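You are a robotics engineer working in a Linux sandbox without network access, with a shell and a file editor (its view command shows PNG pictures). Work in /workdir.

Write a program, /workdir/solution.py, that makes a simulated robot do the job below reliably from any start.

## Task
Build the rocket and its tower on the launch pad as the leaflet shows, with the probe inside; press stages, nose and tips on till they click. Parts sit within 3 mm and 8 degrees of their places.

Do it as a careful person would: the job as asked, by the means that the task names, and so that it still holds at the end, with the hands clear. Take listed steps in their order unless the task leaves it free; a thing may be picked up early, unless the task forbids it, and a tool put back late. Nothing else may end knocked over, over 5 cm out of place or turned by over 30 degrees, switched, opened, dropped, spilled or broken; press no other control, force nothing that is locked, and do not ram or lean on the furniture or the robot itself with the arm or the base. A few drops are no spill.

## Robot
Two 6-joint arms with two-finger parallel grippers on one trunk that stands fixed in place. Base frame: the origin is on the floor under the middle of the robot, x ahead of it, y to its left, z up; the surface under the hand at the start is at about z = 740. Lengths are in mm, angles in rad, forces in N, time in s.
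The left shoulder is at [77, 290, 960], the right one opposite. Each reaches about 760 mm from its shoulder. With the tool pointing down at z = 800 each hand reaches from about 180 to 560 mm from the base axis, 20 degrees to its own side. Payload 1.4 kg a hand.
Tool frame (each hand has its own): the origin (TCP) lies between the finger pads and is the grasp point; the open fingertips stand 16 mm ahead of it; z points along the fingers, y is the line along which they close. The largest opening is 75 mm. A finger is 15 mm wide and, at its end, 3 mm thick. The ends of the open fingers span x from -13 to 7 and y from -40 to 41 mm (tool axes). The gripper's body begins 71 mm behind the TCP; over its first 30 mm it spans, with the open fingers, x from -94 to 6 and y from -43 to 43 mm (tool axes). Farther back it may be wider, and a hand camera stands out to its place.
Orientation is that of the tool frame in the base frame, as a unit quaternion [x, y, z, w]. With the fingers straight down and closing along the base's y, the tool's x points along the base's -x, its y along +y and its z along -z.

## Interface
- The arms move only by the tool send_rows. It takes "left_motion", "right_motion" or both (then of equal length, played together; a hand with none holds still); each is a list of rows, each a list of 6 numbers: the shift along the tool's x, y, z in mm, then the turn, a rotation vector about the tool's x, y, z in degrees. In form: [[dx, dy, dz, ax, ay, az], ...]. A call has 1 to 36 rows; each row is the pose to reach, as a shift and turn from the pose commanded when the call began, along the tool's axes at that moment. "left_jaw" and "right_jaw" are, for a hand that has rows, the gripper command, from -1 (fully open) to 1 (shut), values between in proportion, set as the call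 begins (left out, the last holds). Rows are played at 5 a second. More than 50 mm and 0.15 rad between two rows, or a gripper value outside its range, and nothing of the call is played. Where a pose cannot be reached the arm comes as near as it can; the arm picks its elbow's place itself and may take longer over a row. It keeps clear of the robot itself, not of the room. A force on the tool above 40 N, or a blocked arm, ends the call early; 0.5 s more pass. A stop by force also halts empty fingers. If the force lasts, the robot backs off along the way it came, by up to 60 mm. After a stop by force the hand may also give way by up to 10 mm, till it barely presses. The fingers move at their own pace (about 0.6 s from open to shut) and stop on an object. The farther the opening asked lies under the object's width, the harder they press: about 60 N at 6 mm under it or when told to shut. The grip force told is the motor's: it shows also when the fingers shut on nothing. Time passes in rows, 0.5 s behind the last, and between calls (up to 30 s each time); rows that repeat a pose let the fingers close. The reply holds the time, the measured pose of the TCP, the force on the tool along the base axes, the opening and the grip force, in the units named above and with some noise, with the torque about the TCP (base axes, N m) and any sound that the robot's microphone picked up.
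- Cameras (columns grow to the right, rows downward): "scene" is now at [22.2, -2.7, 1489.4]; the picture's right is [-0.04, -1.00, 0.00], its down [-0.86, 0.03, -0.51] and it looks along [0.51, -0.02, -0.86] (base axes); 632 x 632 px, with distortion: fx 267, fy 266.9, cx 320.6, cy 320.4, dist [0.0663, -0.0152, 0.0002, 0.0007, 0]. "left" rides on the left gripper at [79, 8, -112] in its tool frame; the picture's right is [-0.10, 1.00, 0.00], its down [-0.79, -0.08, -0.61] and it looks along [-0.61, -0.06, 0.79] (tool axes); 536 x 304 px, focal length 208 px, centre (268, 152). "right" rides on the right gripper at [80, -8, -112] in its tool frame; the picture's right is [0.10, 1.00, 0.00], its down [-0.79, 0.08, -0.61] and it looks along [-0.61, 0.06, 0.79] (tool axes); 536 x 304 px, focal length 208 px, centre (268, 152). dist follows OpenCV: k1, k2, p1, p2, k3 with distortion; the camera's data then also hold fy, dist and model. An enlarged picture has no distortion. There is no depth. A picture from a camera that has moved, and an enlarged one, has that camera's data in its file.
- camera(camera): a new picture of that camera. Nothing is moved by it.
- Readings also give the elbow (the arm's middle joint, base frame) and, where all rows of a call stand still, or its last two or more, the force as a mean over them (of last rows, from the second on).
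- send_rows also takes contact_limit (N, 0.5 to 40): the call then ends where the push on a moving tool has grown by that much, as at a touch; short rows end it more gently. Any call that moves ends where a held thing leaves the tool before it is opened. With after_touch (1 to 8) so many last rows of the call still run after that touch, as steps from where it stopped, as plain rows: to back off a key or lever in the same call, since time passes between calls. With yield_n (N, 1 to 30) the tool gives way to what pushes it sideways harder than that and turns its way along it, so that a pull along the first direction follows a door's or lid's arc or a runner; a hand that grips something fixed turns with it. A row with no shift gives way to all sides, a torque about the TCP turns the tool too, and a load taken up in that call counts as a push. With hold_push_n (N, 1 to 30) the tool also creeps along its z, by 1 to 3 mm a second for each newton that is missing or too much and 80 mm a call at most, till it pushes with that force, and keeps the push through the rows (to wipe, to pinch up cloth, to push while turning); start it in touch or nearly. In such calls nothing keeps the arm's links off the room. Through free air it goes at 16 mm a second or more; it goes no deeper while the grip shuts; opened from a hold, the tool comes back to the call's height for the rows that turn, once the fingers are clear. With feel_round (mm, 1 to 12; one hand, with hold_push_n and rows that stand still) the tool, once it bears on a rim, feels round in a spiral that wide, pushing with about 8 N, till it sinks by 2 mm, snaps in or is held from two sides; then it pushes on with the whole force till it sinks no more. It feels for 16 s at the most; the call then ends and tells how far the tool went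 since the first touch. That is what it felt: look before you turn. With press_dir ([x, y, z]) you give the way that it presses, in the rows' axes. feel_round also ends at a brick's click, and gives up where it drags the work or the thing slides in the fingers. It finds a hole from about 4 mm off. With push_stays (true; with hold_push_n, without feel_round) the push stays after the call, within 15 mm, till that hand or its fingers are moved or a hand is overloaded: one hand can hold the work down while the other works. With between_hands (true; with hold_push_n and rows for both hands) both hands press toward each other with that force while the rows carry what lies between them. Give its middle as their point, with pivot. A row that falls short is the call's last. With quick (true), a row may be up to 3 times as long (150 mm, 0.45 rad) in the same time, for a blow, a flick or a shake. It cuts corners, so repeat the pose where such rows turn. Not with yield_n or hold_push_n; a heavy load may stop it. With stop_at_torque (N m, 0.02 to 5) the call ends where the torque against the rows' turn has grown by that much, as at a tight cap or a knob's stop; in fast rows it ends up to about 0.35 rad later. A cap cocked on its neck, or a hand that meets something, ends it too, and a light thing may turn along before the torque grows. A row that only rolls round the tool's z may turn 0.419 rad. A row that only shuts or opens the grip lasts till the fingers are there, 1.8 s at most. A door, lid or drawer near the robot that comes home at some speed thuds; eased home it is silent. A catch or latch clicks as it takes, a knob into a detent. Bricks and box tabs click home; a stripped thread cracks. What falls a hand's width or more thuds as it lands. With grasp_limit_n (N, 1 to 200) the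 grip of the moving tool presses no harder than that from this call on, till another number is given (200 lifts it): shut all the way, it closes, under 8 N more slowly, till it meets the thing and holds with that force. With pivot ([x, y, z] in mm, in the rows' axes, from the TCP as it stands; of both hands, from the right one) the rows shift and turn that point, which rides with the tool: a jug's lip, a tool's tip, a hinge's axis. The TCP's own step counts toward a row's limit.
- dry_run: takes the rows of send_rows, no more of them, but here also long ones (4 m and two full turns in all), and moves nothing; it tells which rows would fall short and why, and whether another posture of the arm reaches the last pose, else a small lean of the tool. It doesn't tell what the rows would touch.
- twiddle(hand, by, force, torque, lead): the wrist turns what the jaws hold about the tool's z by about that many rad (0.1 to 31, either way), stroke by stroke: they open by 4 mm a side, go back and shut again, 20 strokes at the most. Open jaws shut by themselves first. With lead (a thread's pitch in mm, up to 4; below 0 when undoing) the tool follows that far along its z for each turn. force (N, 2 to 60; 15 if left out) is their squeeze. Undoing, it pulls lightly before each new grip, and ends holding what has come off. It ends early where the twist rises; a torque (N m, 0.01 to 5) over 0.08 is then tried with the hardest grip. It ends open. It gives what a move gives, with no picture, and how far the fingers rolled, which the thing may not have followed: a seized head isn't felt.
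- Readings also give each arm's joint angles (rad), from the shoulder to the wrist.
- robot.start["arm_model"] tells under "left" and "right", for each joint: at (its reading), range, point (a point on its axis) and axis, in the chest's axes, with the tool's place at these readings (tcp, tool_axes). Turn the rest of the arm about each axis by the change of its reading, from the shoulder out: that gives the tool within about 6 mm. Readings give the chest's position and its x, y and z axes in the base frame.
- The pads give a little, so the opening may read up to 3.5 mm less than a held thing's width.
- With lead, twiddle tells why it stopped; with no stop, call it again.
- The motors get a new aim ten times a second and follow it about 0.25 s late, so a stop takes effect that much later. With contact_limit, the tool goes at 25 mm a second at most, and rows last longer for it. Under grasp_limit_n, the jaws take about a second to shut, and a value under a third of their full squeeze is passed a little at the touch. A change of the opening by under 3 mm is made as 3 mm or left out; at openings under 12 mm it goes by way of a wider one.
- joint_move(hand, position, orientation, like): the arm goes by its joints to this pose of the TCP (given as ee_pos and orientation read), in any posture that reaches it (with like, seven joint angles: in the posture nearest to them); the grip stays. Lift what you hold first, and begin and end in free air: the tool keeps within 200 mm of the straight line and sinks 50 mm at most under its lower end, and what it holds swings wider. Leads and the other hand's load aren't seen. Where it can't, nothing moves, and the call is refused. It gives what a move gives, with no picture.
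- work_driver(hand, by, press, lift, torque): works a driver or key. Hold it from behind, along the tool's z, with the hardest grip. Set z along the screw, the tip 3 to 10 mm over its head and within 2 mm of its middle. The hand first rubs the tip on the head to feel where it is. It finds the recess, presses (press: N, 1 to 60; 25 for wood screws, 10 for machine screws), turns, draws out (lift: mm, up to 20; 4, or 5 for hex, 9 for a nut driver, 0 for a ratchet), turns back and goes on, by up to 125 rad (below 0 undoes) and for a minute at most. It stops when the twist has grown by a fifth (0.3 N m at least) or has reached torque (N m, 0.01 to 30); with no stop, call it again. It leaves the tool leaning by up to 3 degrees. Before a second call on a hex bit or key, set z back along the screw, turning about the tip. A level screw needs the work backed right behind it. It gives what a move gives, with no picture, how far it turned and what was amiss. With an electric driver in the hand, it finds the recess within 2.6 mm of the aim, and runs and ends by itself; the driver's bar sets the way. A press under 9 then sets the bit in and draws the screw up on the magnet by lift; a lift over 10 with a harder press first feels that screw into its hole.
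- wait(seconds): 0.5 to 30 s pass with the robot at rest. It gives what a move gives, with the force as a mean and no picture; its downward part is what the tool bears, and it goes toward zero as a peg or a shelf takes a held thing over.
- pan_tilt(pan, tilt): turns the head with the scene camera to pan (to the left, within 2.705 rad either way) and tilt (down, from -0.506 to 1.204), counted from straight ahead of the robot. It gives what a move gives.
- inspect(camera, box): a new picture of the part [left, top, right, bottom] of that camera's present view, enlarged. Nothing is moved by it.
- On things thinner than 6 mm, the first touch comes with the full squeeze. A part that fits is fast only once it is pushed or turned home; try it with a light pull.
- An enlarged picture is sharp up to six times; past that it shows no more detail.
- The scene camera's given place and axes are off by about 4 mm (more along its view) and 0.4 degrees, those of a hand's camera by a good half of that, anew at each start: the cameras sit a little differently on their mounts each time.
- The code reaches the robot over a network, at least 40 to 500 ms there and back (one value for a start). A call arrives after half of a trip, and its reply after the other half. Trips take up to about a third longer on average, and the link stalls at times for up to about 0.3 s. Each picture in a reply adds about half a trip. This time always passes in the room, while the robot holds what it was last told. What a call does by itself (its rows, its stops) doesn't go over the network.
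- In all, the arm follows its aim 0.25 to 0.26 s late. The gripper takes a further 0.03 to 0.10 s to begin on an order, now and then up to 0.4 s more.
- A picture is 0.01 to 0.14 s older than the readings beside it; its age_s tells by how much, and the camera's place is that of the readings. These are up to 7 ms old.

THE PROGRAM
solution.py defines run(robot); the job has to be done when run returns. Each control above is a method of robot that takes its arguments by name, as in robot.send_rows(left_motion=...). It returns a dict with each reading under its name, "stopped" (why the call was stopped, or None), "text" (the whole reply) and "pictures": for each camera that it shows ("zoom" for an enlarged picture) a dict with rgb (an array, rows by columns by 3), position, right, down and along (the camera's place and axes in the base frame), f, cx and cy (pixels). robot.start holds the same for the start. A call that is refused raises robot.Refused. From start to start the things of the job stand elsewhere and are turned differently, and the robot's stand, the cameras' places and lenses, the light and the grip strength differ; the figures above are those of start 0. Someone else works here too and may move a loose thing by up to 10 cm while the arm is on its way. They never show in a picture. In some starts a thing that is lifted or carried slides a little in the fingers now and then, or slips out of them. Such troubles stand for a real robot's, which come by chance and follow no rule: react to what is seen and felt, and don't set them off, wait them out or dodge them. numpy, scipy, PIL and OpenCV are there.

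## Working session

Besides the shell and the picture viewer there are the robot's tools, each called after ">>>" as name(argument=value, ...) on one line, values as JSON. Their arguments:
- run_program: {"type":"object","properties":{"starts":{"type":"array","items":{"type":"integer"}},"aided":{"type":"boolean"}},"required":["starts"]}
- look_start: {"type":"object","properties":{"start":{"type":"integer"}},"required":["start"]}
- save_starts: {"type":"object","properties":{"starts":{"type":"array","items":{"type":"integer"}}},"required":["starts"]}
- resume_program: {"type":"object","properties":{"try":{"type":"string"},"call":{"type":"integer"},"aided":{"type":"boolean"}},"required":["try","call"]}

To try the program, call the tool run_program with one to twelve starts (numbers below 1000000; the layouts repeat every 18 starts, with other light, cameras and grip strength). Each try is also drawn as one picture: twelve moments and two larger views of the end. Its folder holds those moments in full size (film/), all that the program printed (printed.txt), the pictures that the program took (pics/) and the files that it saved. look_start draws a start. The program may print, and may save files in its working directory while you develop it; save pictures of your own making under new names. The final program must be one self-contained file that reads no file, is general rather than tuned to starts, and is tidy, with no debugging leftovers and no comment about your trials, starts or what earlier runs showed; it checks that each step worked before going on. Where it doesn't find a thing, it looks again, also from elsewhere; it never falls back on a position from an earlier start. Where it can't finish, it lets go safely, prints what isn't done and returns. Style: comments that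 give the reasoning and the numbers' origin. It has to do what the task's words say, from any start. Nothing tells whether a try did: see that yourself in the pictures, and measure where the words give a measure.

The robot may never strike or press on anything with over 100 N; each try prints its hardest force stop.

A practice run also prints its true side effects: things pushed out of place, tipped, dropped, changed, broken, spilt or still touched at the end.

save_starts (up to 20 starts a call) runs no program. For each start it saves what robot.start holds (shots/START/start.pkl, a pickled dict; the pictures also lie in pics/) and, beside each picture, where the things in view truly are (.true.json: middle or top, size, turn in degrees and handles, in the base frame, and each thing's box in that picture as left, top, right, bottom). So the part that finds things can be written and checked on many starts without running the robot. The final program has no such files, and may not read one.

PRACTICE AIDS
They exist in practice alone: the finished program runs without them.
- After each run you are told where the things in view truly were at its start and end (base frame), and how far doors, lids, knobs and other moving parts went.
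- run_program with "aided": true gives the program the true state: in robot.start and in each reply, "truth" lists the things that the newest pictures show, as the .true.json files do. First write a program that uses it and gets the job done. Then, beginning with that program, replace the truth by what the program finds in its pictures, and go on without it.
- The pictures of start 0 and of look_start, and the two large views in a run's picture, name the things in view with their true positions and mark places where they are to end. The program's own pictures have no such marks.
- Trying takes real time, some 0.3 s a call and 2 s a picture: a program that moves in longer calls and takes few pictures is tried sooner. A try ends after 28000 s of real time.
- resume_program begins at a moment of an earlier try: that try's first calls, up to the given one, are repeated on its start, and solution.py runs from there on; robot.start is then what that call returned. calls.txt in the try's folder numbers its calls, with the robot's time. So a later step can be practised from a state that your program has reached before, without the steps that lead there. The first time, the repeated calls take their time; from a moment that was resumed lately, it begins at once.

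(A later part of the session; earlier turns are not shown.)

```bash
cd /workdir; cat src/p4_parts.py src/p5_belief.py
```

```text
# ---------------------------------------------------------------------------
# The parts. Sizes are read off enlarged pictures; each frame has its origin under the part
# as it stands in the rocket, and z up.
# ---------------------------------------------------------------------------

SPINS = [rot(2, a * DEG) for a in range(0, 360, 10)]


def grips(width, points, headings=(0,)):
    """Tool poses that pinch a part at each (x, z), at every lean about the closing line; higher up
    where the fingertips' corners (7 mm from the pinch each way) would come within 3.5 mm of its foot."""
    return [(shift(x, 0, max(z, 3.5 + 7 * (np.cos(lean) + abs(np.sin(lean))))) @ rot(2, heading * DEG) @ rot(1, -lean)
             @ TOOL_DOWN @ shift(*-PINCH), width)
            for x, z in points for heading in headings for lean in np.arange(-180, 180, 7.5) * DEG]


def column(radius, top, x=0.0, y=0.0, half=(0.0, 0.0)):
    """An upright rounded box that a part fills: what the hand has to keep out of."""
    return (x, y, *half, radius, top)


def distances(points, room):
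    """From each point (..., 3) to the nearest of some columns."""
    x, y, yaw, half_x, half_y, radius, top = room.astype(np.float32).T
    px, py, pz = np.moveaxis(points.astype(np.float32), -1, 0)[..., None]
    dx, dy, c, s = px - x, py - y, np.cos(yaw), np.sin(yaw)
    a, b = np.maximum(np.abs(c * dx + s * dy) - half_x, 0), np.maximum(np.abs(c * dy - s * dx) - half_y, 0)
    a, b = np.maximum(np.sqrt(a * a + b * b) - radius, 0), np.maximum(pz - top, 0)
    return np.sqrt((a * a + b * b).min(-1, initial=1e8))


def stud(radius, z0, z1, colour):
    return [(radius, z0, colour), (radius, z1 - 1, colour), (radius - 1, z1, colour), (0, z1, colour)]


class Kind:
    """One sort of thing. `alike` are the turns after which it is the same; `lying` are its
    poses at rest on a table other than standing; `depth` is how far it slides into its seat.
    `makeshift` holds are good enough to bring it nearer, but not to fit it."""

    def __init__(self, name, solids, columns, holds=(), alike=(np.eye(4),), lying=(), depth=0.0, clicks=False,
                 makeshift=()):
        self.name, self.shape, self.columns = name, Shape(solids), np.array(columns, float)
        holds = [(G, width, sound) for group, sound in ((holds, True), (makeshift, False))
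                 for G, width in group if self.fits_in_hand(G, width)]
        self.grips, self.widths, self.sound = (np.array([hold[k] for hold in holds]) for k in range(3))
        self.alike, self.round = np.array(alike), alike is SPINS
        self.depth, self.clicks = depth, clicks
        self.height = self.shape.corners[:, 2].max()
        self.rests = [np.eye(4)]
        for R in lying:
            self.rests.append(shift(*-apply(R, self.shape.centre)[:2], -apply(R, self.shape.corners)[:, 2].min()) @ R)

    def fits_in_hand(self, G, width):
        """Do only the fingers' inner faces touch the part?"""
        centres, radii = hand_balls(G[None], width + 1)
        gaps = distances(centres[0], self.room(np.eye(4))) - radii
        return ((gaps > np.where(np.arange(len(radii)) < 2 * len(FINGER_BALLS), 0, 5)) | (centres[0, :, 2] < -radii - 5)).all()

    def nearest(self, T, goal):
        """T, turned by that one of the like turns which brings it nearest to `goal`."""
        return T @ self.alike[np.trace((inverse(goal) @ T @ self.alike)[:, :3, :3], axis1=1, axis2=2).argmax()]

    def room(self, T):
        """The columns that it fills at a pose, as (x, y, yaw, half length, half width, radius, top)."""
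        if T[2, 2] > 0.97:
            c = self.columns
            return np.c_[apply(T, c[:, [0, 1, 5]])[:, :2], np.full(len(c), yaw_of(T)), c[:, 2:5], c[:, 5] + T[2, 3]]
        heading = np.arctan2(T[1, 2], T[0, 2])
        corners = apply(rot(2, -heading) @ T, self.shape.corners)
        low, high = corners.min(0), corners.max(0)
        return np.array([[*apply(rot(2, heading), (low + high) / 2)[:2], heading, *(high - low)[:2] / 2, 0, high[2]]])


class Assembly:
    """Things that stand on one another, as one upright kind with one shape."""
    rests = alike = [np.eye(4)]

    def __init__(self, things):
        self.things, self.shape = things, self
        self.corners = np.vstack([apply(T, shape.corners) for shape, T in things])
        self.centre = (self.corners.min(0) + self.corners.max(0)) / 2
        self.radius = np.linalg.norm(self.corners - self.centre, axis=1).max() + 0.5

    def edges(self, eye):
        edges = [(shape.edges(apply(inverse(T), eye)), T) for shape, T in self.things]
        return (np.vstack([apply(T, points) for (points, _), T in edges]),
                np.vstack([along @ T[:3, :3].T for (_, along), T in edges]))

    def hit(self, eye, rays):
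        hits = [(shape.hit(apply(inverse(T), eye), rays @ T[:3, :3]), T) for shape, T in self.things]
        return first_hit([(t, normal @ T[:3, :3].T, colour) for (t, normal, colour), T in hits])


def tail_solids():
    """A nozzle, a core with the stud, and four sectors whose lips form the T-slots."""
    solids = [Turned([(0, 0, 0), (18.7, 0, BLACK), (18, 15, BLACK), (24, 15, WHITE), (24, 20, WHITE),
                      (12.7, 20, WHITE)] + stud(12.7, 59.5, 68, WHITE)[1:]),
              prism([apply(Q, (13.1, y, 0))[:2] for Q in QUARTERS for y in (-4.4, 4.4)], (20, 59.5), WHITE)]
    arc = np.linspace(np.arcsin(4.4 / 24), np.arccos(4.4 / 24), 12)
    for Q in QUARTERS:
        solids.append(prism([*(24 * np.c_[np.cos(arc), np.sin(arc)]), (13.1, 4.4), (4.4, 13.1)], (20, 59.5), WHITE, Q))
        solids += [prism([(20.4, 2.4 * s), (23.9, 2.4 * s), (23.6, 4.4 * s), (20.4, 4.4 * s)], (20, 58), WHITE, Q)
                   for s in (-1, 1)]
        solids.append(box((23.5, 23.8), (-2.4, 2.4), (20, 58), GREY, Q))    # the dark inside, as it shows between the lips
    return solids


PAD_TOP = 12.3
PINS = [apply(Q, (33.23, 33.23, 0))[:2] for Q in QUARTERS]
SOCKET_Y = 90.0
RACK_TOP = 6.0
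RACK_ROWS = (-54, -18, 18, 54)
RACK_SLOTS = [shift(-23, y, RACK_TOP) for y in RACK_ROWS]
ON_SIDE = [rot(1, 90 * DEG)]

PAD = Kind('pad',
           [box((-73.6, 73.6), (-73.6, 111.7), (1.5, PAD_TOP), SLATE),
            box((-73.6, 73.6), (-73.6, 111.7), (0, 1.5), UNKNOWN), square_post(5.85, PAD_TOP, 25.6, 1, SLATE)]
           + [Turned([(0, PAD_TOP, 0)] + stud(3.75, PAD_TOP, 30, SLATE), pin) for pin in PINS]
           + [box((12.25, 16.8), (-16.8, 16.8), (PAD_TOP, 25), SLATE, shift(0, SOCKET_Y, 0) @ Q) for Q in QUARTERS],
           [column(0, PAD_TOP, 0, 19, (74, 93)), column(0, 26, half=(6, 6)), column(0, 25, 0, SOCKET_Y, (17, 17))]
           + [column(4, 30, *pin) for pin in PINS])
RACK = Kind('rack',
            [box((-25.3, 26.3), (-72, 72), (0, RACK_TOP), GREY)]
            + [box((-11.4, 22.5), (y + 2.7 * s, y + 6.4 * s), (RACK_TOP, 16), GREY) for y in RACK_ROWS for s in (-1, 1)],
            [column(0, RACK_TOP, half=(26, 72))] + [column(0, 16, 5.5, y, (17, 6.4)) for y in RACK_ROWS])
TAIL = Kind('tail', tail_solids(), [column(24, 60), column(13, 68)],
            grips(48, [(0, 38)], (25, 35, 45, 55, 65)), QUARTERS, [rot(1, 90 * DEG) @ rot(2, 45 * DEG)], depth=13.6)
FIN = Kind('fin',
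           [box((0, 5.9), (-4, 4), (0, 39), RED),
            Block([(x, y, z) for x, z in ((5.9, 0), (46, 0), (46, 13), (11, 39), (5.9, 39)) for y in (-2.05, 2.05)], RED)],
           [column(0, 39, 3, 0, (3, 4))] + [column(0, top, x, 0, (5, 2)) for x, top in ((11, 39), (21, 35), (31, 28), (41, 20))],
           grips(4.1, [(22, 23), (28, 22), (33, 21.5)], (0, 180)),
           lying=[rot(0, 90 * side * DEG) @ rot(2, -2.8 * side * DEG) for side in (1, -1)], depth=40)
# A fin that lies flat offers only the two ends of its thick root, to fingers that lean by 30 degrees at most.
FLAT_FIN = Kind('fin', FIN.shape.solids, [column(0, -99)],
                makeshift=[(shift(3, 4 * side, 19.5) @ rot(0, 90 * side * DEG) @ G, width) for side in (1, -1)
                           for G, width in grips(39, [(0, 0)], (0, 180)) if G[2, 2] < -0.85])
BOOSTER = Kind('booster',
               [Turned([(0, 0, 0), (10.9, 0, BLACK), (11, 18.8, BLACK), (12, 18.8, BLUE), (12, 53.9, BLUE),
                        (12, 59.1, WHITE), (12, 66, BLUE)] + stud(7.5, 66, 74, BLUE))],
               [column(12, 66), column(7.5, 74)], grips(24, [(0, 46), (0, 56)]), SPINS, ON_SIDE, depth=18)
TIP = Kind('tip',
           [Turned([(0, 0, 0), (12, 0, RED), (12, 8, RED), (10.5, 14.4, RED), (7.9, 20, RED), (3.9, 25, RED),
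                    (1.3, 28.2, RED), (0, 28.2, RED)])],
           [column(12, 14), column(9.5, 21), column(5, 29)], grips(24, [(0, 11.5)]), SPINS, [rot(1, 108 * DEG)],
           depth=8, clicks=True, makeshift=grips(24, [(0, 17), (0, 22)]))
LOWER_TANK = Kind('lower tank',
                  [Turned([(0, 0, 0), (24, 0, WHITE), (24, 30, WHITE), (24, 35, RED), (24, 37, WHITE),
                           (24, 42, RED), (24, 46, WHITE)] + stud(14.9, 46, 55, WHITE))],
                  [column(24, 46), column(15, 55)], grips(48, [(0, 22), (0, 32)]), SPINS, ON_SIDE,
                  depth=8.5, clicks=True)
COLLAR = Kind('collar',
              [Turned([(0, 0, 0), (24, 0, BLACK), (24, 8, BLACK), (20, 22, BLACK)] + stud(8.9, 22, 31, BLACK))],
              [column(24, 14), column(22, 22), column(9, 31)], grips(48, [(0, 11.5)]), SPINS, [rot(1, 106 * DEG)],
              depth=9, clicks=True)
UPPER_TANK = Kind('upper tank',
                  [Turned([(0, 0, 0), (20, 0, BLUE), (20, 19.9, BLUE), (20, 25.1, WHITE), (20, 30, BLUE)]
                          + stud(16.5, 30, 38, BLUE)[:3]
                          + [(12.4, 38, BLUE), (11.4, 37, BLUE), (11.4, 30, BLUE), (0, 30, BLUE)])],
                  [column(20, 30), column(16.6, 38)], grips(40, [(0, 15)]), SPINS, ON_SIDE, depth=9, clicks=True)
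PROBE = Kind('probe',
             [Turned([(0, 0, 0), (11, 0, GOLD), (11, 11.45, GOLD), (11, 16.5, NAVY), (11, 21.5, GOLD),
                      (3.5, 25.5, GLINT), (6.9, 29.5, GLINT), (7, 30.7, SILVER), (0, 30.7, SILVER)])],
             [column(11, 23), column(7, 31)], grips(22, [(0, 20), (0, 13)]), SPINS, ON_SIDE, depth=8)
NOSE = Kind('nose',
            [Turned([(0, 34, 0), (13.5, 34, UNKNOWN), (17, 21, GREY), (17, 1.3, GREY), (18.4, 0, WHITE), (20, 0, WHITE),
                     (20, 22, WHITE), (16.9, 34.1, WHITE), (12.8, 42.7, RED), (8.4, 50.2, RED), (2, 57, RED), (0, 57, RED)])],
            [column(20, 30), column(17, 41), column(11, 52), column(5, 57)], grips(40, [(0, 13)]), SPINS,
            [rot(1, 104.5 * DEG), rot(1, 114 * DEG)], depth=8, clicks=True)
TOWER = Kind('tower',
             [box((-12, 12), (-12, 12), (0, 11), YELLOW), box((-12, 12), (-12, 12), (135, 140), YELLOW),
              square_post(5, 140, 154, 1.3, YELLOW), box((-11.5, 11.5), (-11.5, 11.5), (11, 135), UNKNOWN)]
             + [box((10, 12), (10, 12), (11, 135), YELLOW, Q) for Q in QUARTERS],
             [column(0, 140, half=(12, 12)), column(0, 154, half=(5, 5))], grips(24, [(0, 85), (0, 102)]), QUARTERS,
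             ON_SIDE, depth=13)
TOWER_ARM = Kind('tower arm',
                 [box((5.35, 11), (-11, 11), (0, 12.45), YELLOW, Q) for Q in QUARTERS]
                 + [box((11, 66.1), (-6.85, 6.85), (0, 12), YELLOW)]
                 + [box((x, x + 5.05), (-7.1, 7.1), (1.3, 12.25), BLACK) for x in (38.25, 48.3, 58.35)],
                 [column(0, 13, half=(11, 11)), column(0, 12.3, 38.5, 0, (27.5, 7))],
                 grips(22, [(0, 11.5)], (0, 180)) + grips(14, [(26, 11.5), (45, 11.5)], (0, 180)),
                 lying=[rot(0, 90 * DEG), rot(0, -90 * DEG)], depth=14,
                 makeshift=grips(32, [(0, 11.5), (30, 11.5), (52, 11.5)], (-30, 30, 150, 210)))

# Open fingers on either side of the finished tower. Leaning by 75 degrees or more, they pass 10 mm under its arm.
ASTRIDE = Kind('tower', TOWER.shape.solids, TOWER.columns,
               [(G, width) for G, width in grips(38, [(-5, 98)]) if G[0, 2] > 0.94 and -0.3 < G[2, 2] < 0.01])

# The leaflet, step by step: the part, the step that gave its seat (None: the pad), and its place there.
# Of like parts the far ones come first, so that the hand need not reach over the near ones.
STEPS = ([(TAIL, None, shift(0, 0, PAD_TOP))]
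         + [(FIN, 0, QUARTERS[k] @ shift(13.6, 0, 19)) for k in (0, 1, 3, 2)]
         + [(BOOSTER, None, shift(*PINS[k], PAD_TOP)) for k in (0, 3, 1, 2)]
         + [(TIP, 5 + k, shift(0, 0, 66)) for k in range(4)]
         + [(LOWER_TANK, 0, shift(0, 0, 59.7)), (COLLAR, 13, shift(0, 0, 46)), (UPPER_TANK, 14, shift(0, 0, 22)),
            (PROBE, 15, shift(0, 0, 30)), (NOSE, 15, shift(0, 0, 30)), (TOWER, None, shift(0, SOCKET_Y, PAD_TOP)),
            (TOWER_ARM, 18, shift(0, 0, 140) @ rot(2, -90 * DEG))])


# ---------------------------------------------------------------------------
# What is known: one Kalman filter holds the errors of the arms, of the cameras and of all poses,
# so that each picture improves both the things in it and the arm that carries the camera.
# ---------------------------------------------------------------------------

def spread(turn, move):
    """Standard deviations of a twist, from degrees and mm (one number, or one an axis)."""
    return np.r_[np.broadcast_to(turn, 3) * DEG, np.broadcast_to(move, 3)]


class Belief:
    SIZE = 300      # six numbers for each frame and 25 for each arm, with room to spare

    def __init__(self):
        self.P = np.zeros((self.SIZE, self.SIZE))
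        self.members, self.used = [], 0

    def enrol(self, member, count):
        self.members.append(member)
        self.used += count
        return slice(self.used - count, self.used)

    def reset(self, slot, covariance):
        self.P[slot], self.P[:, slot] = 0, 0
        self.P[slot, slot] = covariance

    def update(self, A, information, pull):
        """Takes in a measurement of A x, given in information form about the present values."""
        PA = self.P @ A.T
        damping = np.linalg.inv(np.eye(len(A)) + information @ A @ PA)
        step = PA @ damping @ pull
        self.P -= PA @ damping @ information @ PA.T
        self.P = (self.P + self.P.T) / 2
        for member in self.members:
            member.correct(step[member.slot])


class Frame:
    """An estimated pose T in a parent frame (None: the base). Its error is a twist in itself."""

    def __init__(self, belief, parent, T, sigma):
        self.belief, self.slot = belief, belief.enrol(self, 6)
        self.put(parent, T, sigma)

    def put(self, parent, T, sigma, axes=np.eye(4)):
        """Starts afresh; `sigma` holds along `axes`, a pose in this frame."""
        self.parent, self.T = parent, T
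        self.belief.reset(self.slot, 0)
        self.loosen(sigma, axes)

    def loosen(self, sigma, axes=np.eye(4)):
        B = adjoint(axes) * sigma
        self.belief.P[self.slot, self.slot] += B @ B.T

    def settle(self, T, sigma):
        """Takes it as known, to `sigma`, that the pose is T."""
        A = np.eye(Belief.SIZE)[self.slot]
        self.belief.update(A, np.diag(sigma ** -2), twist_of(inverse(self.T) @ T) / sigma ** 2)

    def correct(self, step):
        self.T = self.T @ small_pose(step)

    def world(self):
        return self.parent.world() @ self.T if self.parent else self.T

    def jacobian(self):
        """This frame's twist in the base frame for each error in the filter."""
        J = self.parent.jacobian() if self.parent else np.zeros((6, Belief.SIZE))
        J[:, self.slot] += adjoint(self.world())
        return J


class Body(Frame):
    """A thing on the table, in the rack, in a hand or on the rocket."""

    def __init__(self, belief, kind, parent=None, T=np.eye(4), sigma=np.zeros(6)):
        self.kind = kind
        self.built = False          # has it been put in its place, and checked there?
        self.clicked = False
        self.lost = parent is None
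        self.doubts = 0             # pictures in a row that should have shown it and did not
        super().__init__(belief, parent, T, sigma)

    def relabel(self, turn):
        """Turns its frame by one of the turns after which it is the same."""
        self.T, A, P = self.T @ turn, adjoint(inverse(turn)), self.belief.P
        P[self.slot] = A @ P[self.slot]
        P[:, self.slot] = P[:, self.slot] @ A.T

    def line(self):
        """It, and the bodies that it stands on."""
        return [self] + (self.parent.line() if isinstance(self.parent, Body) else [])


class Fit:
    """Moves some things as one, by a twist in the frame `pivot`, till their edges lie on those in
    a picture. `prior` is the twist's covariance. `share` is the part of the edges that is met,
    each counting as clearly as it would show; in `plain_share` all count alike."""

    FEWEST = 12     # edge points under which a picture tells nothing

    def __init__(self, picture, camera, things, moving, pivot, prior, rng):
        self.picture, self.camera, self.things, self.moving, self.pivot = picture, camera, things, moving, pivot
        self.twist, self.information = np.zeros(6), np.zeros((6, 6))
        self.share = self.plain_share = self.count = 0
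        values, vectors = np.linalg.eigh(prior)
        self.root = vectors * np.sqrt(np.maximum(values, 1e-14))    # twist = root @ (unit normal numbers)
        self.normal_twist = np.zeros(6)
        edges = self.edges(3.0)
        if edges is not None and self.blur(edges) > 1.5:
            self.search(rng)
            edges = self.edges(3.0)
        if edges is not None:
            self.refine(edges)

    def poses(self):
        M = self.pivot @ small_pose(self.twist) @ inverse(self.pivot)
        return [M @ T if i in self.moving else T for i, (_, T) in enumerate(self.things)]

    def edges(self, spacing):
        things = [(shape, T) for (shape, _), T in zip(self.things, self.poses())]
        edges = Edges(self.picture, self.camera, things, self.moving, spacing)
        return edges if len(edges.pixel) >= self.FEWEST * 3 / spacing else None

    def slopes(self, edges):
        return edges.jacobian() @ adjoint(inverse(self.camera) @ self.pivot) @ self.root

    def blur(self, edges):
        """How far (px) the edges may be off."""
        return np.sqrt((self.slopes(edges) ** 2).sum(1).mean())

    def search(self, rng):
        """Draws poses from the prior, then ever closer round the best ones."""
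        edges = self.edges(5.0)
        if edges is None:
            return
        edges.keep(rng.permutation(len(edges.pixel))[:160])
        local = apply(inverse(self.pivot) @ self.camera, edges.seen)
        to_camera = inverse(self.camera) @ self.pivot
        blur, scale, best = self.blur(edges), 1.3, np.zeros((1, 6))
        while True:
            draws = np.vstack([best, best[rng.integers(len(best), size=900)] + scale * rng.standard_normal((900, 6))])
            twists = draws @ self.root.T
            moved = local @ Rotation.from_rotvec(twists[:, :3]).as_matrix().transpose(0, 2, 1) + twists[:, None, 3:]
            pixels = self.picture.pixels(apply(to_camera, moved)).transpose(1, 0, 2)
            score = edges.score(pixels, max(1.0, 0.3 * scale * blur)) - 0.004 * (draws ** 2).sum(1)
            best = draws[np.argsort(-score)[:12]]
            if scale * blur < 2.5:
                break
            scale *= 0.5
        self.normal_twist = best[0]
        self.twist = self.root @ self.normal_twist

    def refine(self, edges):
        for reach in (4, 3, 2, 2):
            edges.place(self.camera, self.poses())
            offset, strength = edges.match(reach)
            noise = max(0.45, reach / 4)
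            # Neighbouring points share their errors: four of them count as one.
            weight = strength * (strength > 0.1) / (1 + (offset / noise) ** 2) ** 2 / noise ** 2 / 4
            J = edges.jacobian() @ adjoint(inverse(self.camera) @ self.pivot)
            # Blur lets a whole outline swell or shrink by half a pixel: a thin part's width tells nothing of its distance.
            swell = weight * edges.outward
            weighted = J.T * weight - np.outer(J.T @ swell, swell) / (swell @ edges.outward + 1 / 0.5 ** 2)
            self.information = weighted @ J
            self.pull = weighted @ offset + self.information @ self.twist
            self.normal_twist = np.linalg.solve(np.eye(6) + self.root.T @ self.information @ self.root,
                                                self.root.T @ self.pull)
            self.twist = self.root @ self.normal_twist
        met = (strength > self.picture.faintest) & (np.abs(offset) < 1.3)
        self.share, self.plain_share, self.count = np.average(met, weights=edges.clear), met.mean(), len(met)
        self.surprise = np.linalg.norm(self.normal_twist)

    def measurement(self, floor):
        """Information and pull, allowing for an error of `floor` in the shape itself."""
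        damping = np.linalg.inv(np.eye(6) + self.information * floor ** 2)
        return damping @ self.information, damping @ self.pull
```

```bash
cd /workdir; cat src/p8_find.py
```

```text
# ---------------------------------------------------------------------------
# Finding things: enlarged pictures from the head are joined into one plan of the table
# ---------------------------------------------------------------------------

# All that the arms can reach (mm), and behind it what stands up from there; a pixel is 1 mm.
PLAN_X, PLAN_Y = (160, 870), (-700, 700)
ON_TABLE = spread((0.02, 0.02, 4), (3, 3, 0.1))
TUMBLED = spread((8, 8, 8), (4, 4, 4))      # what has fallen may have come to lean on something


def table_plan(tiles, camera):
    """From pictures taken at the pose `camera`, the one that it would take if it looked straight down."""
    eye = camera[:3, 3]
    size = int(np.ptp(PLAN_Y)), int(np.ptp(PLAN_X))
    plan = Picture(dict(rgb=np.zeros((size[1], size[0], 3)), f=eye[2] - TABLE_Z, position=eye,
                        cx=PLAN_Y[1] - eye[1], cy=PLAN_X[1] - eye[0],
                        right=(0, -1, 0), down=(-1, 0, 0), along=(0, 0, -1)))
    plan.turn, plan.faintest, plan.any_colour = inverse(camera) @ plan.given, 0.2, False
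    total = 1e-6
    for tile in tiles:
        H = plan.lens() @ plan.turn[:3, :3].T @ np.linalg.inv(tile.lens())
        inset = np.minimum.outer(*(np.minimum(np.arange(n), np.arange(n)[::-1]) for n in tile.size[::-1]))
        weight = cv2.warpPerspective(inset.astype(np.float32) ** 2, H, size)[..., None]
        plan.rgb += weight * cv2.warpPerspective(cv2.GaussianBlur(tile.rgb, (0, 0), 0.6), H, size)
        total += weight
    plan.rgb /= total
    # The table's wood fills most of the plan, and so tells the colour of the light.
    warm = plan.rgb[..., 0] > 1.3 * plan.rgb[..., 2] + 20
    if warm.sum() < 2000:
        raise Setback('the table does not show')
    plan.rgb *= TOPS[WOOD] / np.median(plan.rgb[warm], axis=0)
    return plan


def likeness(rgb, colour):
    """How well each pixel passes for a colour in some light, from 0 to 1."""
    dark = 0.7 * WALLS[colour]
    span = 1.25 * TOPS[colour] - dark
    expected = dark + np.clip((rgb - dark) @ span / (span @ span), 0, 1)[..., None] * span
    off = np.linalg.norm(rgb - expected, axis=-1) / (0.1 * np.linalg.norm(expected, axis=-1) + 8)
    return 1 / (1 + off ** 4)


def liking(T):
    """From above, a lying cone can look like a standing one; most parts stand."""
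    return 1.0 if T[2, 2] > 0.99 else 0.75


class Survey:
    """A plan in which things are sought by their colours, proved by their edges, and struck out."""

    def __init__(self, plan, rng, pad=None):
        self.plan, self.camera, self.rng, self.pad = plan, plan.given, rng, pad
        self.eye = self.camera[:3, 3]
        rgb = cv2.GaussianBlur(plan.rgb, (0, 0), 0.8)
        # Of the parts, only the yellow lattice of the tower has no one colour.
        self.like = np.array([likeness(rgb, colour or YELLOW) for colour in range(len(TOPS))])
        self.unexplained = np.ones(rgb.shape[:2], np.float32)
        self.things = []
        self.notes = []  # dev
        wood = cv2.morphologyEx((self.like[WOOD] > 0.5).astype(np.uint8), cv2.MORPH_OPEN, np.ones((9, 9)))
        if not wood.any():
            raise Setback('the table does not show')
        outline = max(cv2.findContours(wood, cv2.RETR_EXTERNAL, cv2.CHAIN_APPROX_SIMPLE)[0], key=cv2.contourArea)
        self.table = cv2.fillConvexPoly(np.zeros_like(wood), cv2.convexHull(outline), 1)
        # Where parts may stand: among the wood, with the notches closed that they make in its outline.
        # The far half keeps its wide notches: the leaflet stands there, with pictures of parts on it.
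        wood = cv2.morphologyEx(cv2.fillPoly(np.zeros_like(wood), [outline], 1), cv2.MORPH_CLOSE, np.ones((75, 75)))
        wood[len(wood) // 2:] = self.table[len(wood) // 2:]
        self.ground = cv2.erode(wood, np.ones((9, 9)))

    def pixels(self, points):
        return self.plan.pixels(apply(inverse(self.camera), points))

    def points(self, pixels, z=TABLE_Z):
        rays = self.plan.rays(np.reshape(pixels, (-1, 2))) @ self.camera[:3, :3].T
        return self.eye + rays * (z - self.eye[2]) / rays[:, 2:]

    def draw(self, shape, T, step=None):
        """Pixels on a thing and just round it (as wood), their heights, colours and area each."""
        corners = np.clip(self.pixels(apply(T, shape.corners)), -100, self.plan.size + 100)
        step = step or max(np.sqrt(np.prod(np.ptp(corners, axis=0))) / 15, 1)
        grid = np.meshgrid(*(np.arange(a - 2 * step, b + 2 * step, step)
                             for a, b in zip(corners.min(0).round(), corners.max(0))))
        pixels = np.stack(grid, -1).reshape(-1, 2)
        rays = self.plan.rays(pixels) @ self.camera[:3, :3].T
        depth, which, colour, _ = cast([(shape, T)], self.eye, rays)
        near = cv2.dilate((which == 0).reshape(grid[0].shape).astype(np.uint8), np.ones((3, 3))).ravel() > 0
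        return pixels[near], (self.eye[2] + depth * rays[:, 2])[near], colour[near], step ** 2

    def strike_out(self, shape, T):
        self.things.append((shape, T))
        pixels, _, colour, _ = self.draw(shape, T, 1)
        keep = self.plan.inside(pixels) & (colour != WOOD)
        u, v = pixels[keep].astype(int).T
        explained = np.zeros_like(self.unexplained)
        explained[v, u] = np.minimum(2 * self.like[colour[keep], v, u], 1)
        self.unexplained *= 1 - cv2.dilate(explained, np.ones((4, 4)))

    def worth(self, shape, T, shifts):
        """For each shift of a thing: the area (mm2) that it explains, less twice what gainsays it."""
        pixels, z, colour, area = self.draw(shape, T)
        scale = self.plan.f / (self.eye[2] - z)
        moved = pixels + (shifts @ self.camera[:2, :2])[:, None] * scale[:, None]
        u, v = np.moveaxis(np.clip(moved + 0.5, 0, self.plan.size - 1).astype(int), -1, 0)
        like, wood = self.like[colour, v, u], self.like[WOOD, v, u]
        gain = np.where(colour == WOOD, like - 0.8, np.where(colour == UNKNOWN, like, like - (1 - like) * (0.5 + wood)))
        return (gain * self.unexplained[v, u]).sum(1) * area, (colour != WOOD).sum() * area

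    def onto_pad(self, shape, T):
        """What seems to lie on the table within the pad's outline lies on the pad, nearer to the camera."""
        ray = apply(T, shape.centre) - self.eye
        raised = shift(*ray * PAD_TOP / ray[2]) @ T
        if self.pad is not None and distances(apply(raised, shape.centre) * [1, 1, 0], PAD.room(self.pad)) == 0:
            return raised
        return T

    def guesses(self, kind):
        """(worth for its area, pose) for each way that a kind may rest in each cell that has its colour."""
        found = []
        for rest in kind.rests:
            period = 360 // len(kind.alike) if rest[2, 2] > 0.99 else 360
            rest = shift(*-apply(rest, kind.shape.centre)[:2], 0) @ rest
            colours = self.draw(kind.shape, on_table(450, 0) @ rest)[2]
            main = np.bincount(colours[colours != WOOD]).argmax()
            coloured = (self.like[main] > np.maximum(self.like[WOOD], 0.5)) * self.unexplained
            v, u = np.nonzero(cv2.blur(coloured, (15, 15))[::4, ::4] > 0.18)
            places = self.points(4 * np.c_[u, v], apply(rest, kind.shape.centre)[2] + TABLE_Z)[:, :2]
            u, v = np.clip(self.pixels(np.c_[places, np.full(len(places), TABLE_Z)]), 0, self.plan.size - 1).astype(int).T
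            places = places[self.ground[v, u] > 0]
            cells = (places // 70) @ [100, 1]
            for cell in np.unique(cells):
                middle = places[cells == cell].mean(0)
                shifts = places[cells == cell] - middle
                for yaw in np.arange(0, period, 15) * DEG:
                    worth, area = self.worth(kind.shape, on_table(*middle, yaw) @ rest, shifts)
                    if worth.max() > 0.05 * area:
                        T = on_table(*middle + shifts[worth.argmax()], yaw) @ rest
                        found.append((worth.max() / area * liking(rest), self.onto_pad(kind.shape, T)))
        return found

    def prove(self, kind, T, sigma=ON_TABLE):
        """Fits a guess to the edges. Gives its pose and its merit: its worth, scaled down by the edges not met."""
        pivot = shift(*apply(T, kind.shape.centre))
        if kind in (PAD, RACK):
            # These are guessed at coarsely, and are so long that the camera's error along its view shows in their size.
            sigma = sigma + spread(0, (3, 3, 8))
        fit = Fit(self.plan, self.camera, [(kind.shape, T)] + self.things, [0], pivot, np.diag(sigma ** 2), self.rng)
        # One view tells little of its distance: its lowest corner is kept where it was.
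        sunk = np.diff([apply(pose, kind.shape.corners)[:, 2].min() for pose in (fit.poses()[0], T)])
        ray = pivot[:3, 3] - self.eye
        T = shift(*ray * sunk / ray[2]) @ fit.poses()[0]
        worth, area = self.worth(kind.shape, T, np.zeros((1, 2)))
        # Only its faint inner edges tell which way round the pad lies.
        share = fit.plain_share if kind is PAD else fit.share
        self.last = worth[0] / area, share  # dev
        return worth[0] * share ** 2 * liking(T) * (share > 0.45 and worth[0] > 0.15 * area), T

    def candidates(self, kind, count, thorough):
        """(merit, pose) at the likeliest few places, for the best of the guesses at each."""
        guesses = sorted(self.guesses(kind), key=lambda guess: -guess[0])
        found = []
        while guesses and len(found) < count:
            centres = np.array([apply(T, kind.shape.centre) for _, T in guesses])
            here = np.linalg.norm(centres - centres[0], axis=1) < 25
            tries = [T for (worth, T), near in zip(guesses, here) if near and worth > 0.7 * guesses[0][0]]
            standing, lying = [T for T in tries if T[2, 2] > 0.99][:5], [T for T in tries if T[2, 2] <= 0.99][:3]
            options = [self.prove(kind, T) for T in standing + lying]
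            if thorough and len(found) < 3 and guesses[0][0] > 0.25:
                # The tail may have rolled its slots any way.
                rolls = np.arange(0, 90, 15) * DEG if kind is TAIL else (0, 0)
                options += [self.prove(kind, T @ rot(2, roll), TUMBLED) for T in lying for roll in rolls]
            found.append(max(options, key=lambda option: option[0]))
            guesses = [guess for guess, near in zip(guesses, here) if not near]
        return found

    def find(self, wanted):
        """Finds things of the kinds in the list `wanted`. Gives a list of (kind, pose)."""
        wanted, found = list(wanted), []
        for kinds, spare, thorough in (({PAD}, 4, False), (set(wanted), 4, False), (set(wanted), 12, True)):
            options = [(merit, kind, T) for kind in dict.fromkeys(wanted) if kind in kinds
                       for merit, T in self.candidates(kind, wanted.count(kind) + spare, thorough) if merit > 0]
            while options:
                options.sort(key=lambda option: option[0])
                merit, kind, T = options.pop()
                # What was struck out meanwhile may have taken its colours, or hidden its edges.
                fresh, T = self.prove(kind, T, 0.3 * ON_TABLE) if kind in wanted else (0, T)
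                if fresh > 0.7 * merit:
                    self.notes.append(self.last)  # dev
                    self.strike_out(kind.shape, T)
                    wanted.remove(kind)
                    found.append((kind, T))
                elif fresh > 0:
                    options.append((fresh, kind, T))
        return found

    def clutter(self):
        """Columns for whatever else is on the table, from the near edges of its outline. They rise in steps
        at 15 degrees from upright: the leaflet leans back by about 25, and parts may stand close before it."""
        foreign = (self.like[WOOD] < 0.3).astype(np.uint8) & cv2.erode(self.table, np.ones((15, 15)))
        for shape, T in self.things:
            outline = cv2.convexHull(self.pixels(apply(T, shape.corners)).round().astype(np.int32))
            cv2.polylines(cv2.fillConvexPoly(foreign, outline, 0), [outline], True, 0, 9)
        foreign[PLAN_X[1] - 260:] = 0       # the robot's own frame shows there
        foreign = cv2.morphologyEx(foreign, cv2.MORPH_OPEN, np.ones((11, 11)))
        columns = []
        for outline in cv2.findContours(foreign, cv2.RETR_EXTERNAL, cv2.CHAIN_APPROX_SIMPLE)[0]:
            corners = self.points(cv2.approxPolyDP(cv2.convexHull(outline), 2, True))[:, :2]
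            size = np.ptp(corners, axis=0).max()
            for a, b in zip(corners, np.roll(corners, 1, 0)):
                middle, inward = (a + b) / 2, unit(b - a)[::-1] * [1, -1]
                inward *= np.sign(inward @ (corners.mean(0) - middle))
                if inward @ unit(middle - self.eye[:2]) > 0.2:
                    columns += [(*middle + (back + 10) * inward, np.arctan2(*(b - a)[::-1]), np.linalg.norm(b - a) / 2,
                                 10, 0, TABLE_Z + top)
                                for back, top in ((0, 45), (12, 110), (30, 200), (55, 350)) if top < 2.5 * size]
        return np.array(columns).reshape(-1, 7)

    def spots(self):
        """A grid of places well inside the table, where a part may be put down."""
        inner = cv2.erode(self.table, np.ones((81, 81)), borderValue=0)
        v, u = np.nonzero(inner[::20, ::20])
        return self.points(20 * np.c_[u, v])
```

```bash
cd /workdir; cat src/p8b_scene.py
```

```text
# ---------------------------------------------------------------------------
# The scene: all bodies, the cameras that measure them, and the arms' ways between them
# ---------------------------------------------------------------------------

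SHAPE_ERROR = spread(0.15, 0.1)             # how well the shapes above match the real parts
UNPLACED = spread((0, 0, 20), (30, 30, 0))  # all that is known is that it rests on the table
SLID = spread((2, 8, 2), (4, 0.5, 4))       # how a part may slide between the pads, along the tool's axes
JOLTED = spread(2.0, (1.0, 1.0, 3.0))       # and how it may have moved in its seat
LEANING = spread(7, 4)
IN_RACK = spread((1.0, 0.3, 1.0), (1.5, 0.4, 0.2))


def box_round(points, view, zoom):
    """The part of a camera's view that shows some points (in its frame), enlarged by no more than `zoom`."""
    pixels = np.clip(view.pixels(points), 0, view.size)
    half = view.size * np.clip(((np.ptp(pixels, axis=0) + 24) / view.size).max(), 1 / zoom, 1) / 2
    middle = np.clip((pixels.min(0) + pixels.max(0)) / 2, half, view.size - half)
    return [int(round(v)) for v in (*(middle - half), *(middle + half))]


class Scene:
    def __init__(self, robot):
        self.robot, self.belief, self.rng = robot, Belief(), np.random.default_rng(0)
        self.arms = [Arm(robot, self.belief, name) for name in ('left', 'right')]
        self.head = None
        self.pad, rack = Body(self.belief, PAD), Body(self.belief, RACK)
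        self.stock = ([self.pad, rack] + [Body(self.belief, FIN, rack, slot, IN_RACK) for slot in RACK_SLOTS]
                      + [Body(self.belief, kind) for kind, _, _ in STEPS if kind is not FIN])
        self.clutter, self.spots = np.zeros((0, 7)), None

    def bodies(self):
        """Those whose places are known."""
        return [body for body in self.stock if not any(b.lost for b in body.line())]

    def room(self, *without):
        return np.vstack([b.kind.room(b.world()) for b in self.bodies() if b not in without] + [self.clutter])

    def outline(self, body):
        return apply(body.world(), body.kind.shape.corners)

    # -- measuring --

    def things(self, arm):
        """The bodies and a hand: the one given, or else one that holds something."""
        arm = arm or next((arm for arm in self.arms if arm.held), None)
        return [(b.kind.shape, b.world()) for b in self.bodies()] + (arm.own_shapes(arm.world()) if arm else [])

    def fit(self, body, picture, camera, looser=0):
        """Fits one body in a picture from the frame `camera`. Also gives what that measures in the filter."""
        pivot = body.world()
        A = adjoint(inverse(pivot)) @ (body.jacobian() - camera.jacobian())
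        return Fit(picture, camera.world() @ picture.turn, self.things(camera.parent), [self.bodies().index(body)],
                   pivot, A @ self.belief.P @ A.T + looser, self.rng), A

    def measure(self, body, picture, camera, wary=False):
        """True if the body's edges are met about where they are expected. It also tries whether
        a held one has slid in the fingers and, if `wary`, whether any other has shifted a little."""
        fit, A = self.fit(body, picture, camera)
        held = isinstance(body.parent, Arm)
        if (wary or held) and fit.count and fit.share < 0.85:
            if held:
                sigma, axes = SLID, inverse(body.T) @ shift(*PINCH)
            elif body.parent:
                sigma, axes = JOLTED, np.eye(4)
            else:
                sigma = 2 * ON_TABLE if body.world()[2, 2] > 0.999 else np.maximum(2 * ON_TABLE, spread(6, 2))
                axes = inverse(body.world()) @ self.middle(body)
            B = adjoint(axes) * sigma
            wider, _ = self.fit(body, picture, camera, B @ B.T)
            if wider.share > max(fit.share + 0.15, 0.58):
                DEV.log('    slid', body.kind.name, fit.share, wider.share, wider.twist / spread(1, 1))  # dev
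                body.loosen(sigma, axes)
                fit = wider
        body.last = (fit.count, fit.share, fit.surprise if fit.count else 0)  # dev
        if fit.share > 0.45 and fit.surprise < 5:
            self.belief.update(A, *fit.measurement(SHAPE_ERROR))
            body.doubts = 0
            return True
        body.doubts += fit.count > 30 and fit.share < 0.3
        return False

    def orient(self, picture, camera, bodies, floor):
        """Fits some bodies as a whole: that tells the camera's error more surely than any one of them.
        `floor` allows for the errors of their own poses. True if enough of them was met."""
        T = camera.world()
        A = adjoint(inverse(T)) @ (self.pad.jacobian() - camera.jacobian())
        fit = Fit(picture, T, self.things(camera.parent), [self.bodies().index(body) for body in bodies], T,
                  A @ self.belief.P @ A.T, self.rng)
        DEV.log('      pic orient', fit.count, fit.share, fit.twist / spread(1, 1))  # dev
        if fit.share > 0.3:
            self.belief.update(A, *fit.measurement(floor))
        return fit.share > 0.3

    def observe(self, picture, camera, bodies=None, focus=None):
        """Measures some bodies or all, one in the hand last. Gives those that were met."""
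        bodies = sorted(bodies or self.bodies(), key=lambda body: isinstance(body.parent, Arm))
        seen = [body for body in bodies if self.measure(body, picture, camera, body is focus)]
        DEV.observed(self, picture, camera, bodies)  # dev
        return seen

    def compare(self, picture, camera, *bodies):
        """Measures what is built and some more bodies in one picture. Gives those that were met."""
        built = [body for body in self.bodies() if body.built]
        self.orient(picture, camera, [body for body in built if body.kind is not TOWER_ARM and body.kind is not TOWER], spread(0.1, 0.4))
        return self.observe(picture, camera, built + list(bodies))

    def picture(self, arm, points):
        """A picture from the hand, enlarged on some points by up to four times."""
        return arm.picture(box_round(apply(inverse(arm.camera.world()), points), arm.view, 4))

    def head_picture(self, points):
        box = box_round(apply(inverse(self.head.world()), points), self.view, 6)
        return Picture(self.robot.inspect(camera='scene', box=box)['pictures']['zoom'])

    def look_round(self, arm):
        picture = arm.picture()
        self.orient(picture, arm.camera, [body for body in self.bodies() if body is not arm.held], spread(0.2, 1.0))
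        return self.observe(picture, arm.camera)

    def look_at(self, arm, body):
        """True if an enlarged picture from the hand shows the body."""
        return body in self.observe(self.picture(arm, self.outline(body)), arm.camera, body.line()[::-1], body)

    def viewpoints(self, body):
        """Free poses of the hands over a body, as (arm, joints), those that show most of its edges first."""
        centre, room, found = self.middle(body)[:3, 3], self.room(), []
        index = self.bodies().index(body)
        for arm, heading, lean, ahead, up in itertools.product(self.arms, (-50, -15, 15, 50), (0, 20, 40),
                                                               (-40, 20, 70), (70, 140)):
            toward = np.arctan2(*(centre - arm.base[:3, 3])[1::-1]) + heading * DEG
            T = shift(*centre) @ rot(2, toward) @ shift(ahead, 0, up) @ rot(1, -lean * DEG) @ TOOL_DOWN
            q = arm.joints_for(T)
            if (np.isfinite(posture_cost(q)) and frame_air(arm, q[None]) > 10
                    and clearances(*hand_balls(T[None], FULL_OPENING), room).min() > 20):
                edges = Edges(arm.view, T @ arm.camera.T, self.things(None) + arm.own_shapes(T), [index], 0)
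                found.append((arm.view.inside(edges.pixel, 15).sum() / (100 + up), arm, q))
        return [(arm, q) for merit, arm, q in sorted(found, key=lambda option: -option[0]) if merit > 0.08]

    def look_for(self, body):
        """True if a body shows from one of the three best viewpoints that are well apart."""
        views = self.viewpoints(body)
        for _ in range(3):
            if views:
                arm, q = views[0]
                self.travel(arm, q)
                self.look_round(arm)
                if self.look_at(arm, body):
                    return True
                views = [view for view in views if view[0] is not arm or np.abs(view[1] - q).max() > 0.5]
        return False

    def calibrate(self, arm):
        """The hand's camera is degrees off at first: three views of the table show by how much."""
        pad = self.pad.world()[:3, 3]
        toward = np.arctan2(*(pad - arm.base[:3, 3])[1::-1])
        for heading, lean in ((0, 25), (35, 15), (-35, 30)):
            T = (shift(min(pad[0], 510), pad[1], TABLE_Z + 215) @ rot(2, toward + heading * DEG) @ shift(-120, 0, 0)
                 @ rot(1, -lean * DEG) @ TOOL_DOWN)
            q = arm.joints_for(T)
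            if np.isfinite(q).all():
                self.travel(arm, np.clip(q, Q_MIN, Q_MAX))
                picture = arm.picture()
                if self.orient(picture, arm.camera, self.bodies(), spread(0.3, 2.0)):
                    self.observe(picture, arm.camera)

    # -- finding --

    def as_kind(self, body):
        """A body with all that stands on it."""
        things = [(b.kind.shape, inverse(body.world()) @ b.world()) for b in self.stock if body in b.line()]
        return body.kind if len(things) == 1 else Assembly(things)

    def relocate(self, plan, camera, wanted):
        """Seeks some bodies anywhere in a plan. Those that it does not show stay as they were."""
        survey = Survey(plan, self.rng, None if self.pad in wanted else self.pad.world())
        wanted = [body for body in wanted if not any(b in wanted for b in body.line()[1:])]
        for body in self.bodies():
            if not any(b in wanted for b in body.line()):
                survey.strike_out(body.kind.shape, body.world())
        kinds = [self.as_kind(body) for body in wanted]
        found = survey.find(kinds)
        placed = []
        while found:
            # Like bodies go to the nearest of the places found.
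            _, i, j = min((np.linalg.norm((body.world() - T)[:3, 3]), i, j) for i, body in enumerate(wanted)
                          for j, (kind, T) in enumerate(found) if kinds[i] is kind and body not in placed)
            body, T = wanted[i], found.pop(j)[1]
            DEV.log('  found', body.kind.name, T[:3, 3], round(T[2, 2], 2), 'was', body.world()[:3, 3] if not body.lost else '-')  # dev
            # One that touches another may lean on it.
            leans = self.spots is not None and not body.kind in (PAD, RACK) and distances(
                apply(T, body.kind.shape.corners), self.room(body)).min() < 2
            self.rest(body, T, LEANING if leans else 0.6 * ON_TABLE)
            body.lost, body.built, body.doubts = False, body is self.pad, 0
            placed.append(body)
        for body in placed:
            # It was found relative to the camera, and so shares the camera's error.
            self.unsettle(body, UNPLACED)
            A = adjoint(inverse(self.middle(body)))[2:5] @ (body.jacobian() - camera.jacobian())
            self.belief.update(A, np.diag((0.4 * ON_TABLE[2:5]) ** -2), np.zeros(3))
            self.measure(body, plan, camera)
        return survey

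    def rest(self, body, T, sigma):
        """Puts a body on the table. One that lies may do so at a somewhat other slope than its kind's,
        and the tail may have rolled any of its slots up."""
        if T[2, 2] < 0.99:
            sigma = np.maximum(sigma, spread((4, 4, 0), (0, 0, 0.7)))
        body.put(None, T, spread((0, 0, 20 * (body.kind is TAIL and T[2, 2] < 0.99)), 0))
        self.unsettle(body, sigma)

    def unsettle(self, body, sigma):
        """Allows that a body has moved; `sigma` holds along the base's axes, about the body's middle."""
        body.loosen(sigma, inverse(body.world()) @ self.middle(body))

    def middle(self, body):
        return shift(*apply(body.world(), body.kind.shape.centre))

    def unsure(self):
        return [body for body in self.stock
                if body.lost or (body.doubts > 1 and not body.built and not isinstance(body.parent, Arm))]

    def survey(self):
        """Takes the whole table in from the head, with the arms out of the way."""
        for arm in self.arms:
            self.park(arm)
        if self.head is None:
            self.robot.pan_tilt(pan=0.0, tilt=0.95)
            self.view = Picture(self.robot.camera(camera='scene')['pictures']['scene'])
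            self.head = Frame(self.belief, None, self.view.given, spread(0.4, (4, 4, 7)))
        view, side = self.view, 0.5 * self.view.f
        corners = view.pixels(apply(inverse(view.given), [(x, y, TABLE_Z) for x in PLAN_X for y in PLAN_Y]))
        low, high = np.clip(corners.min(0), 0, view.size), np.clip(corners.max(0), 0, view.size) - side
        lefts, tops = (np.linspace(a, b, int((b - a) / (0.95 * side)) + 2) for a, b in zip(low, high))
        tiles = [Picture(self.robot.inspect(camera='scene', box=[int(v) for v in (u, v, u + side, v + side)])
                         ['pictures']['zoom']) for v in tops for u in lefts]
        plan = table_plan(tiles, self.head.world())
        DEV.plan(plan, tiles)  # dev
        loose = [body for body in self.bodies() if not body.built and not isinstance(body.parent, Arm)]
        for body in loose:
            if not self.measure(body, plan, self.head):
                body.doubts = 2
        survey = self.relocate(plan, self.head, self.unsure())
        if self.spots is None:
            self.clutter, self.spots = survey.clutter(), survey.spots()
        DEV.observed(self, plan, self.head, self.bodies())  # dev

    def glance(self, arm):
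        """Seeks what is in doubt in one picture from the hand."""
        picture = arm.picture()
        self.observe(picture, arm.camera)
        if self.unsure():
            self.relocate(table_plan([picture], arm.camera.world()), arm.camera, self.unsure())

    def search(self):
        """The head does not see behind the rocket or close under itself: the hands look there."""
        for x, y, lean in ((270, 130, -20), (400, 130, 15), (400, 350, 10), (480, 150, 35)):
            for arm in self.arms:
                if self.unsure():
                    T = shift(x, y * arm.side, TABLE_Z + 230) @ rot(2, -20 * DEG * arm.side) @ rot(1, -lean * DEG)
                    self.travel(arm, arm.joints_above(shift(0, 0, -60) @ T @ TOOL_DOWN, 60))
                    self.glance(arm)

    # -- moving --

    def load(self, arm):
        """Balls in the tool frame that cover what the hand holds."""
        if arm.held is None:
            return np.zeros((0, 4))
        corners = arm.held.kind.shape.corners
        corners = corners[::len(corners) // 60 + 1]
        return np.c_[apply(arm.held.T, corners), np.full(len(corners), 2.0)]

    def move(self, arm, q, **options):
        """Takes an arm to the joints q, clear of everything, and of the other arm if that is out over the table."""
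        room = [arm_columns(other, other.q) for other in self.arms if other is not arm and not other.parked()]
        arm.follow(*travel_path(arm, q, np.vstack(room + [self.room(arm.held)]), self.load(arm)), **options)
        if arm.calls > 15:
            arm.resync()
        if arm.q[2] < -50 * DEG:
            arm.take_readings(self.robot.wait(seconds=3))     # a stretched arm is slow to come to rest

    def park(self, arm):
        if not arm.parked():
            self.move(arm, arm.park)

    def travel(self, arm, q, **options):
        for other in self.arms:
            if other is not arm:
                self.park(other)
        self.move(arm, q, **options)
```

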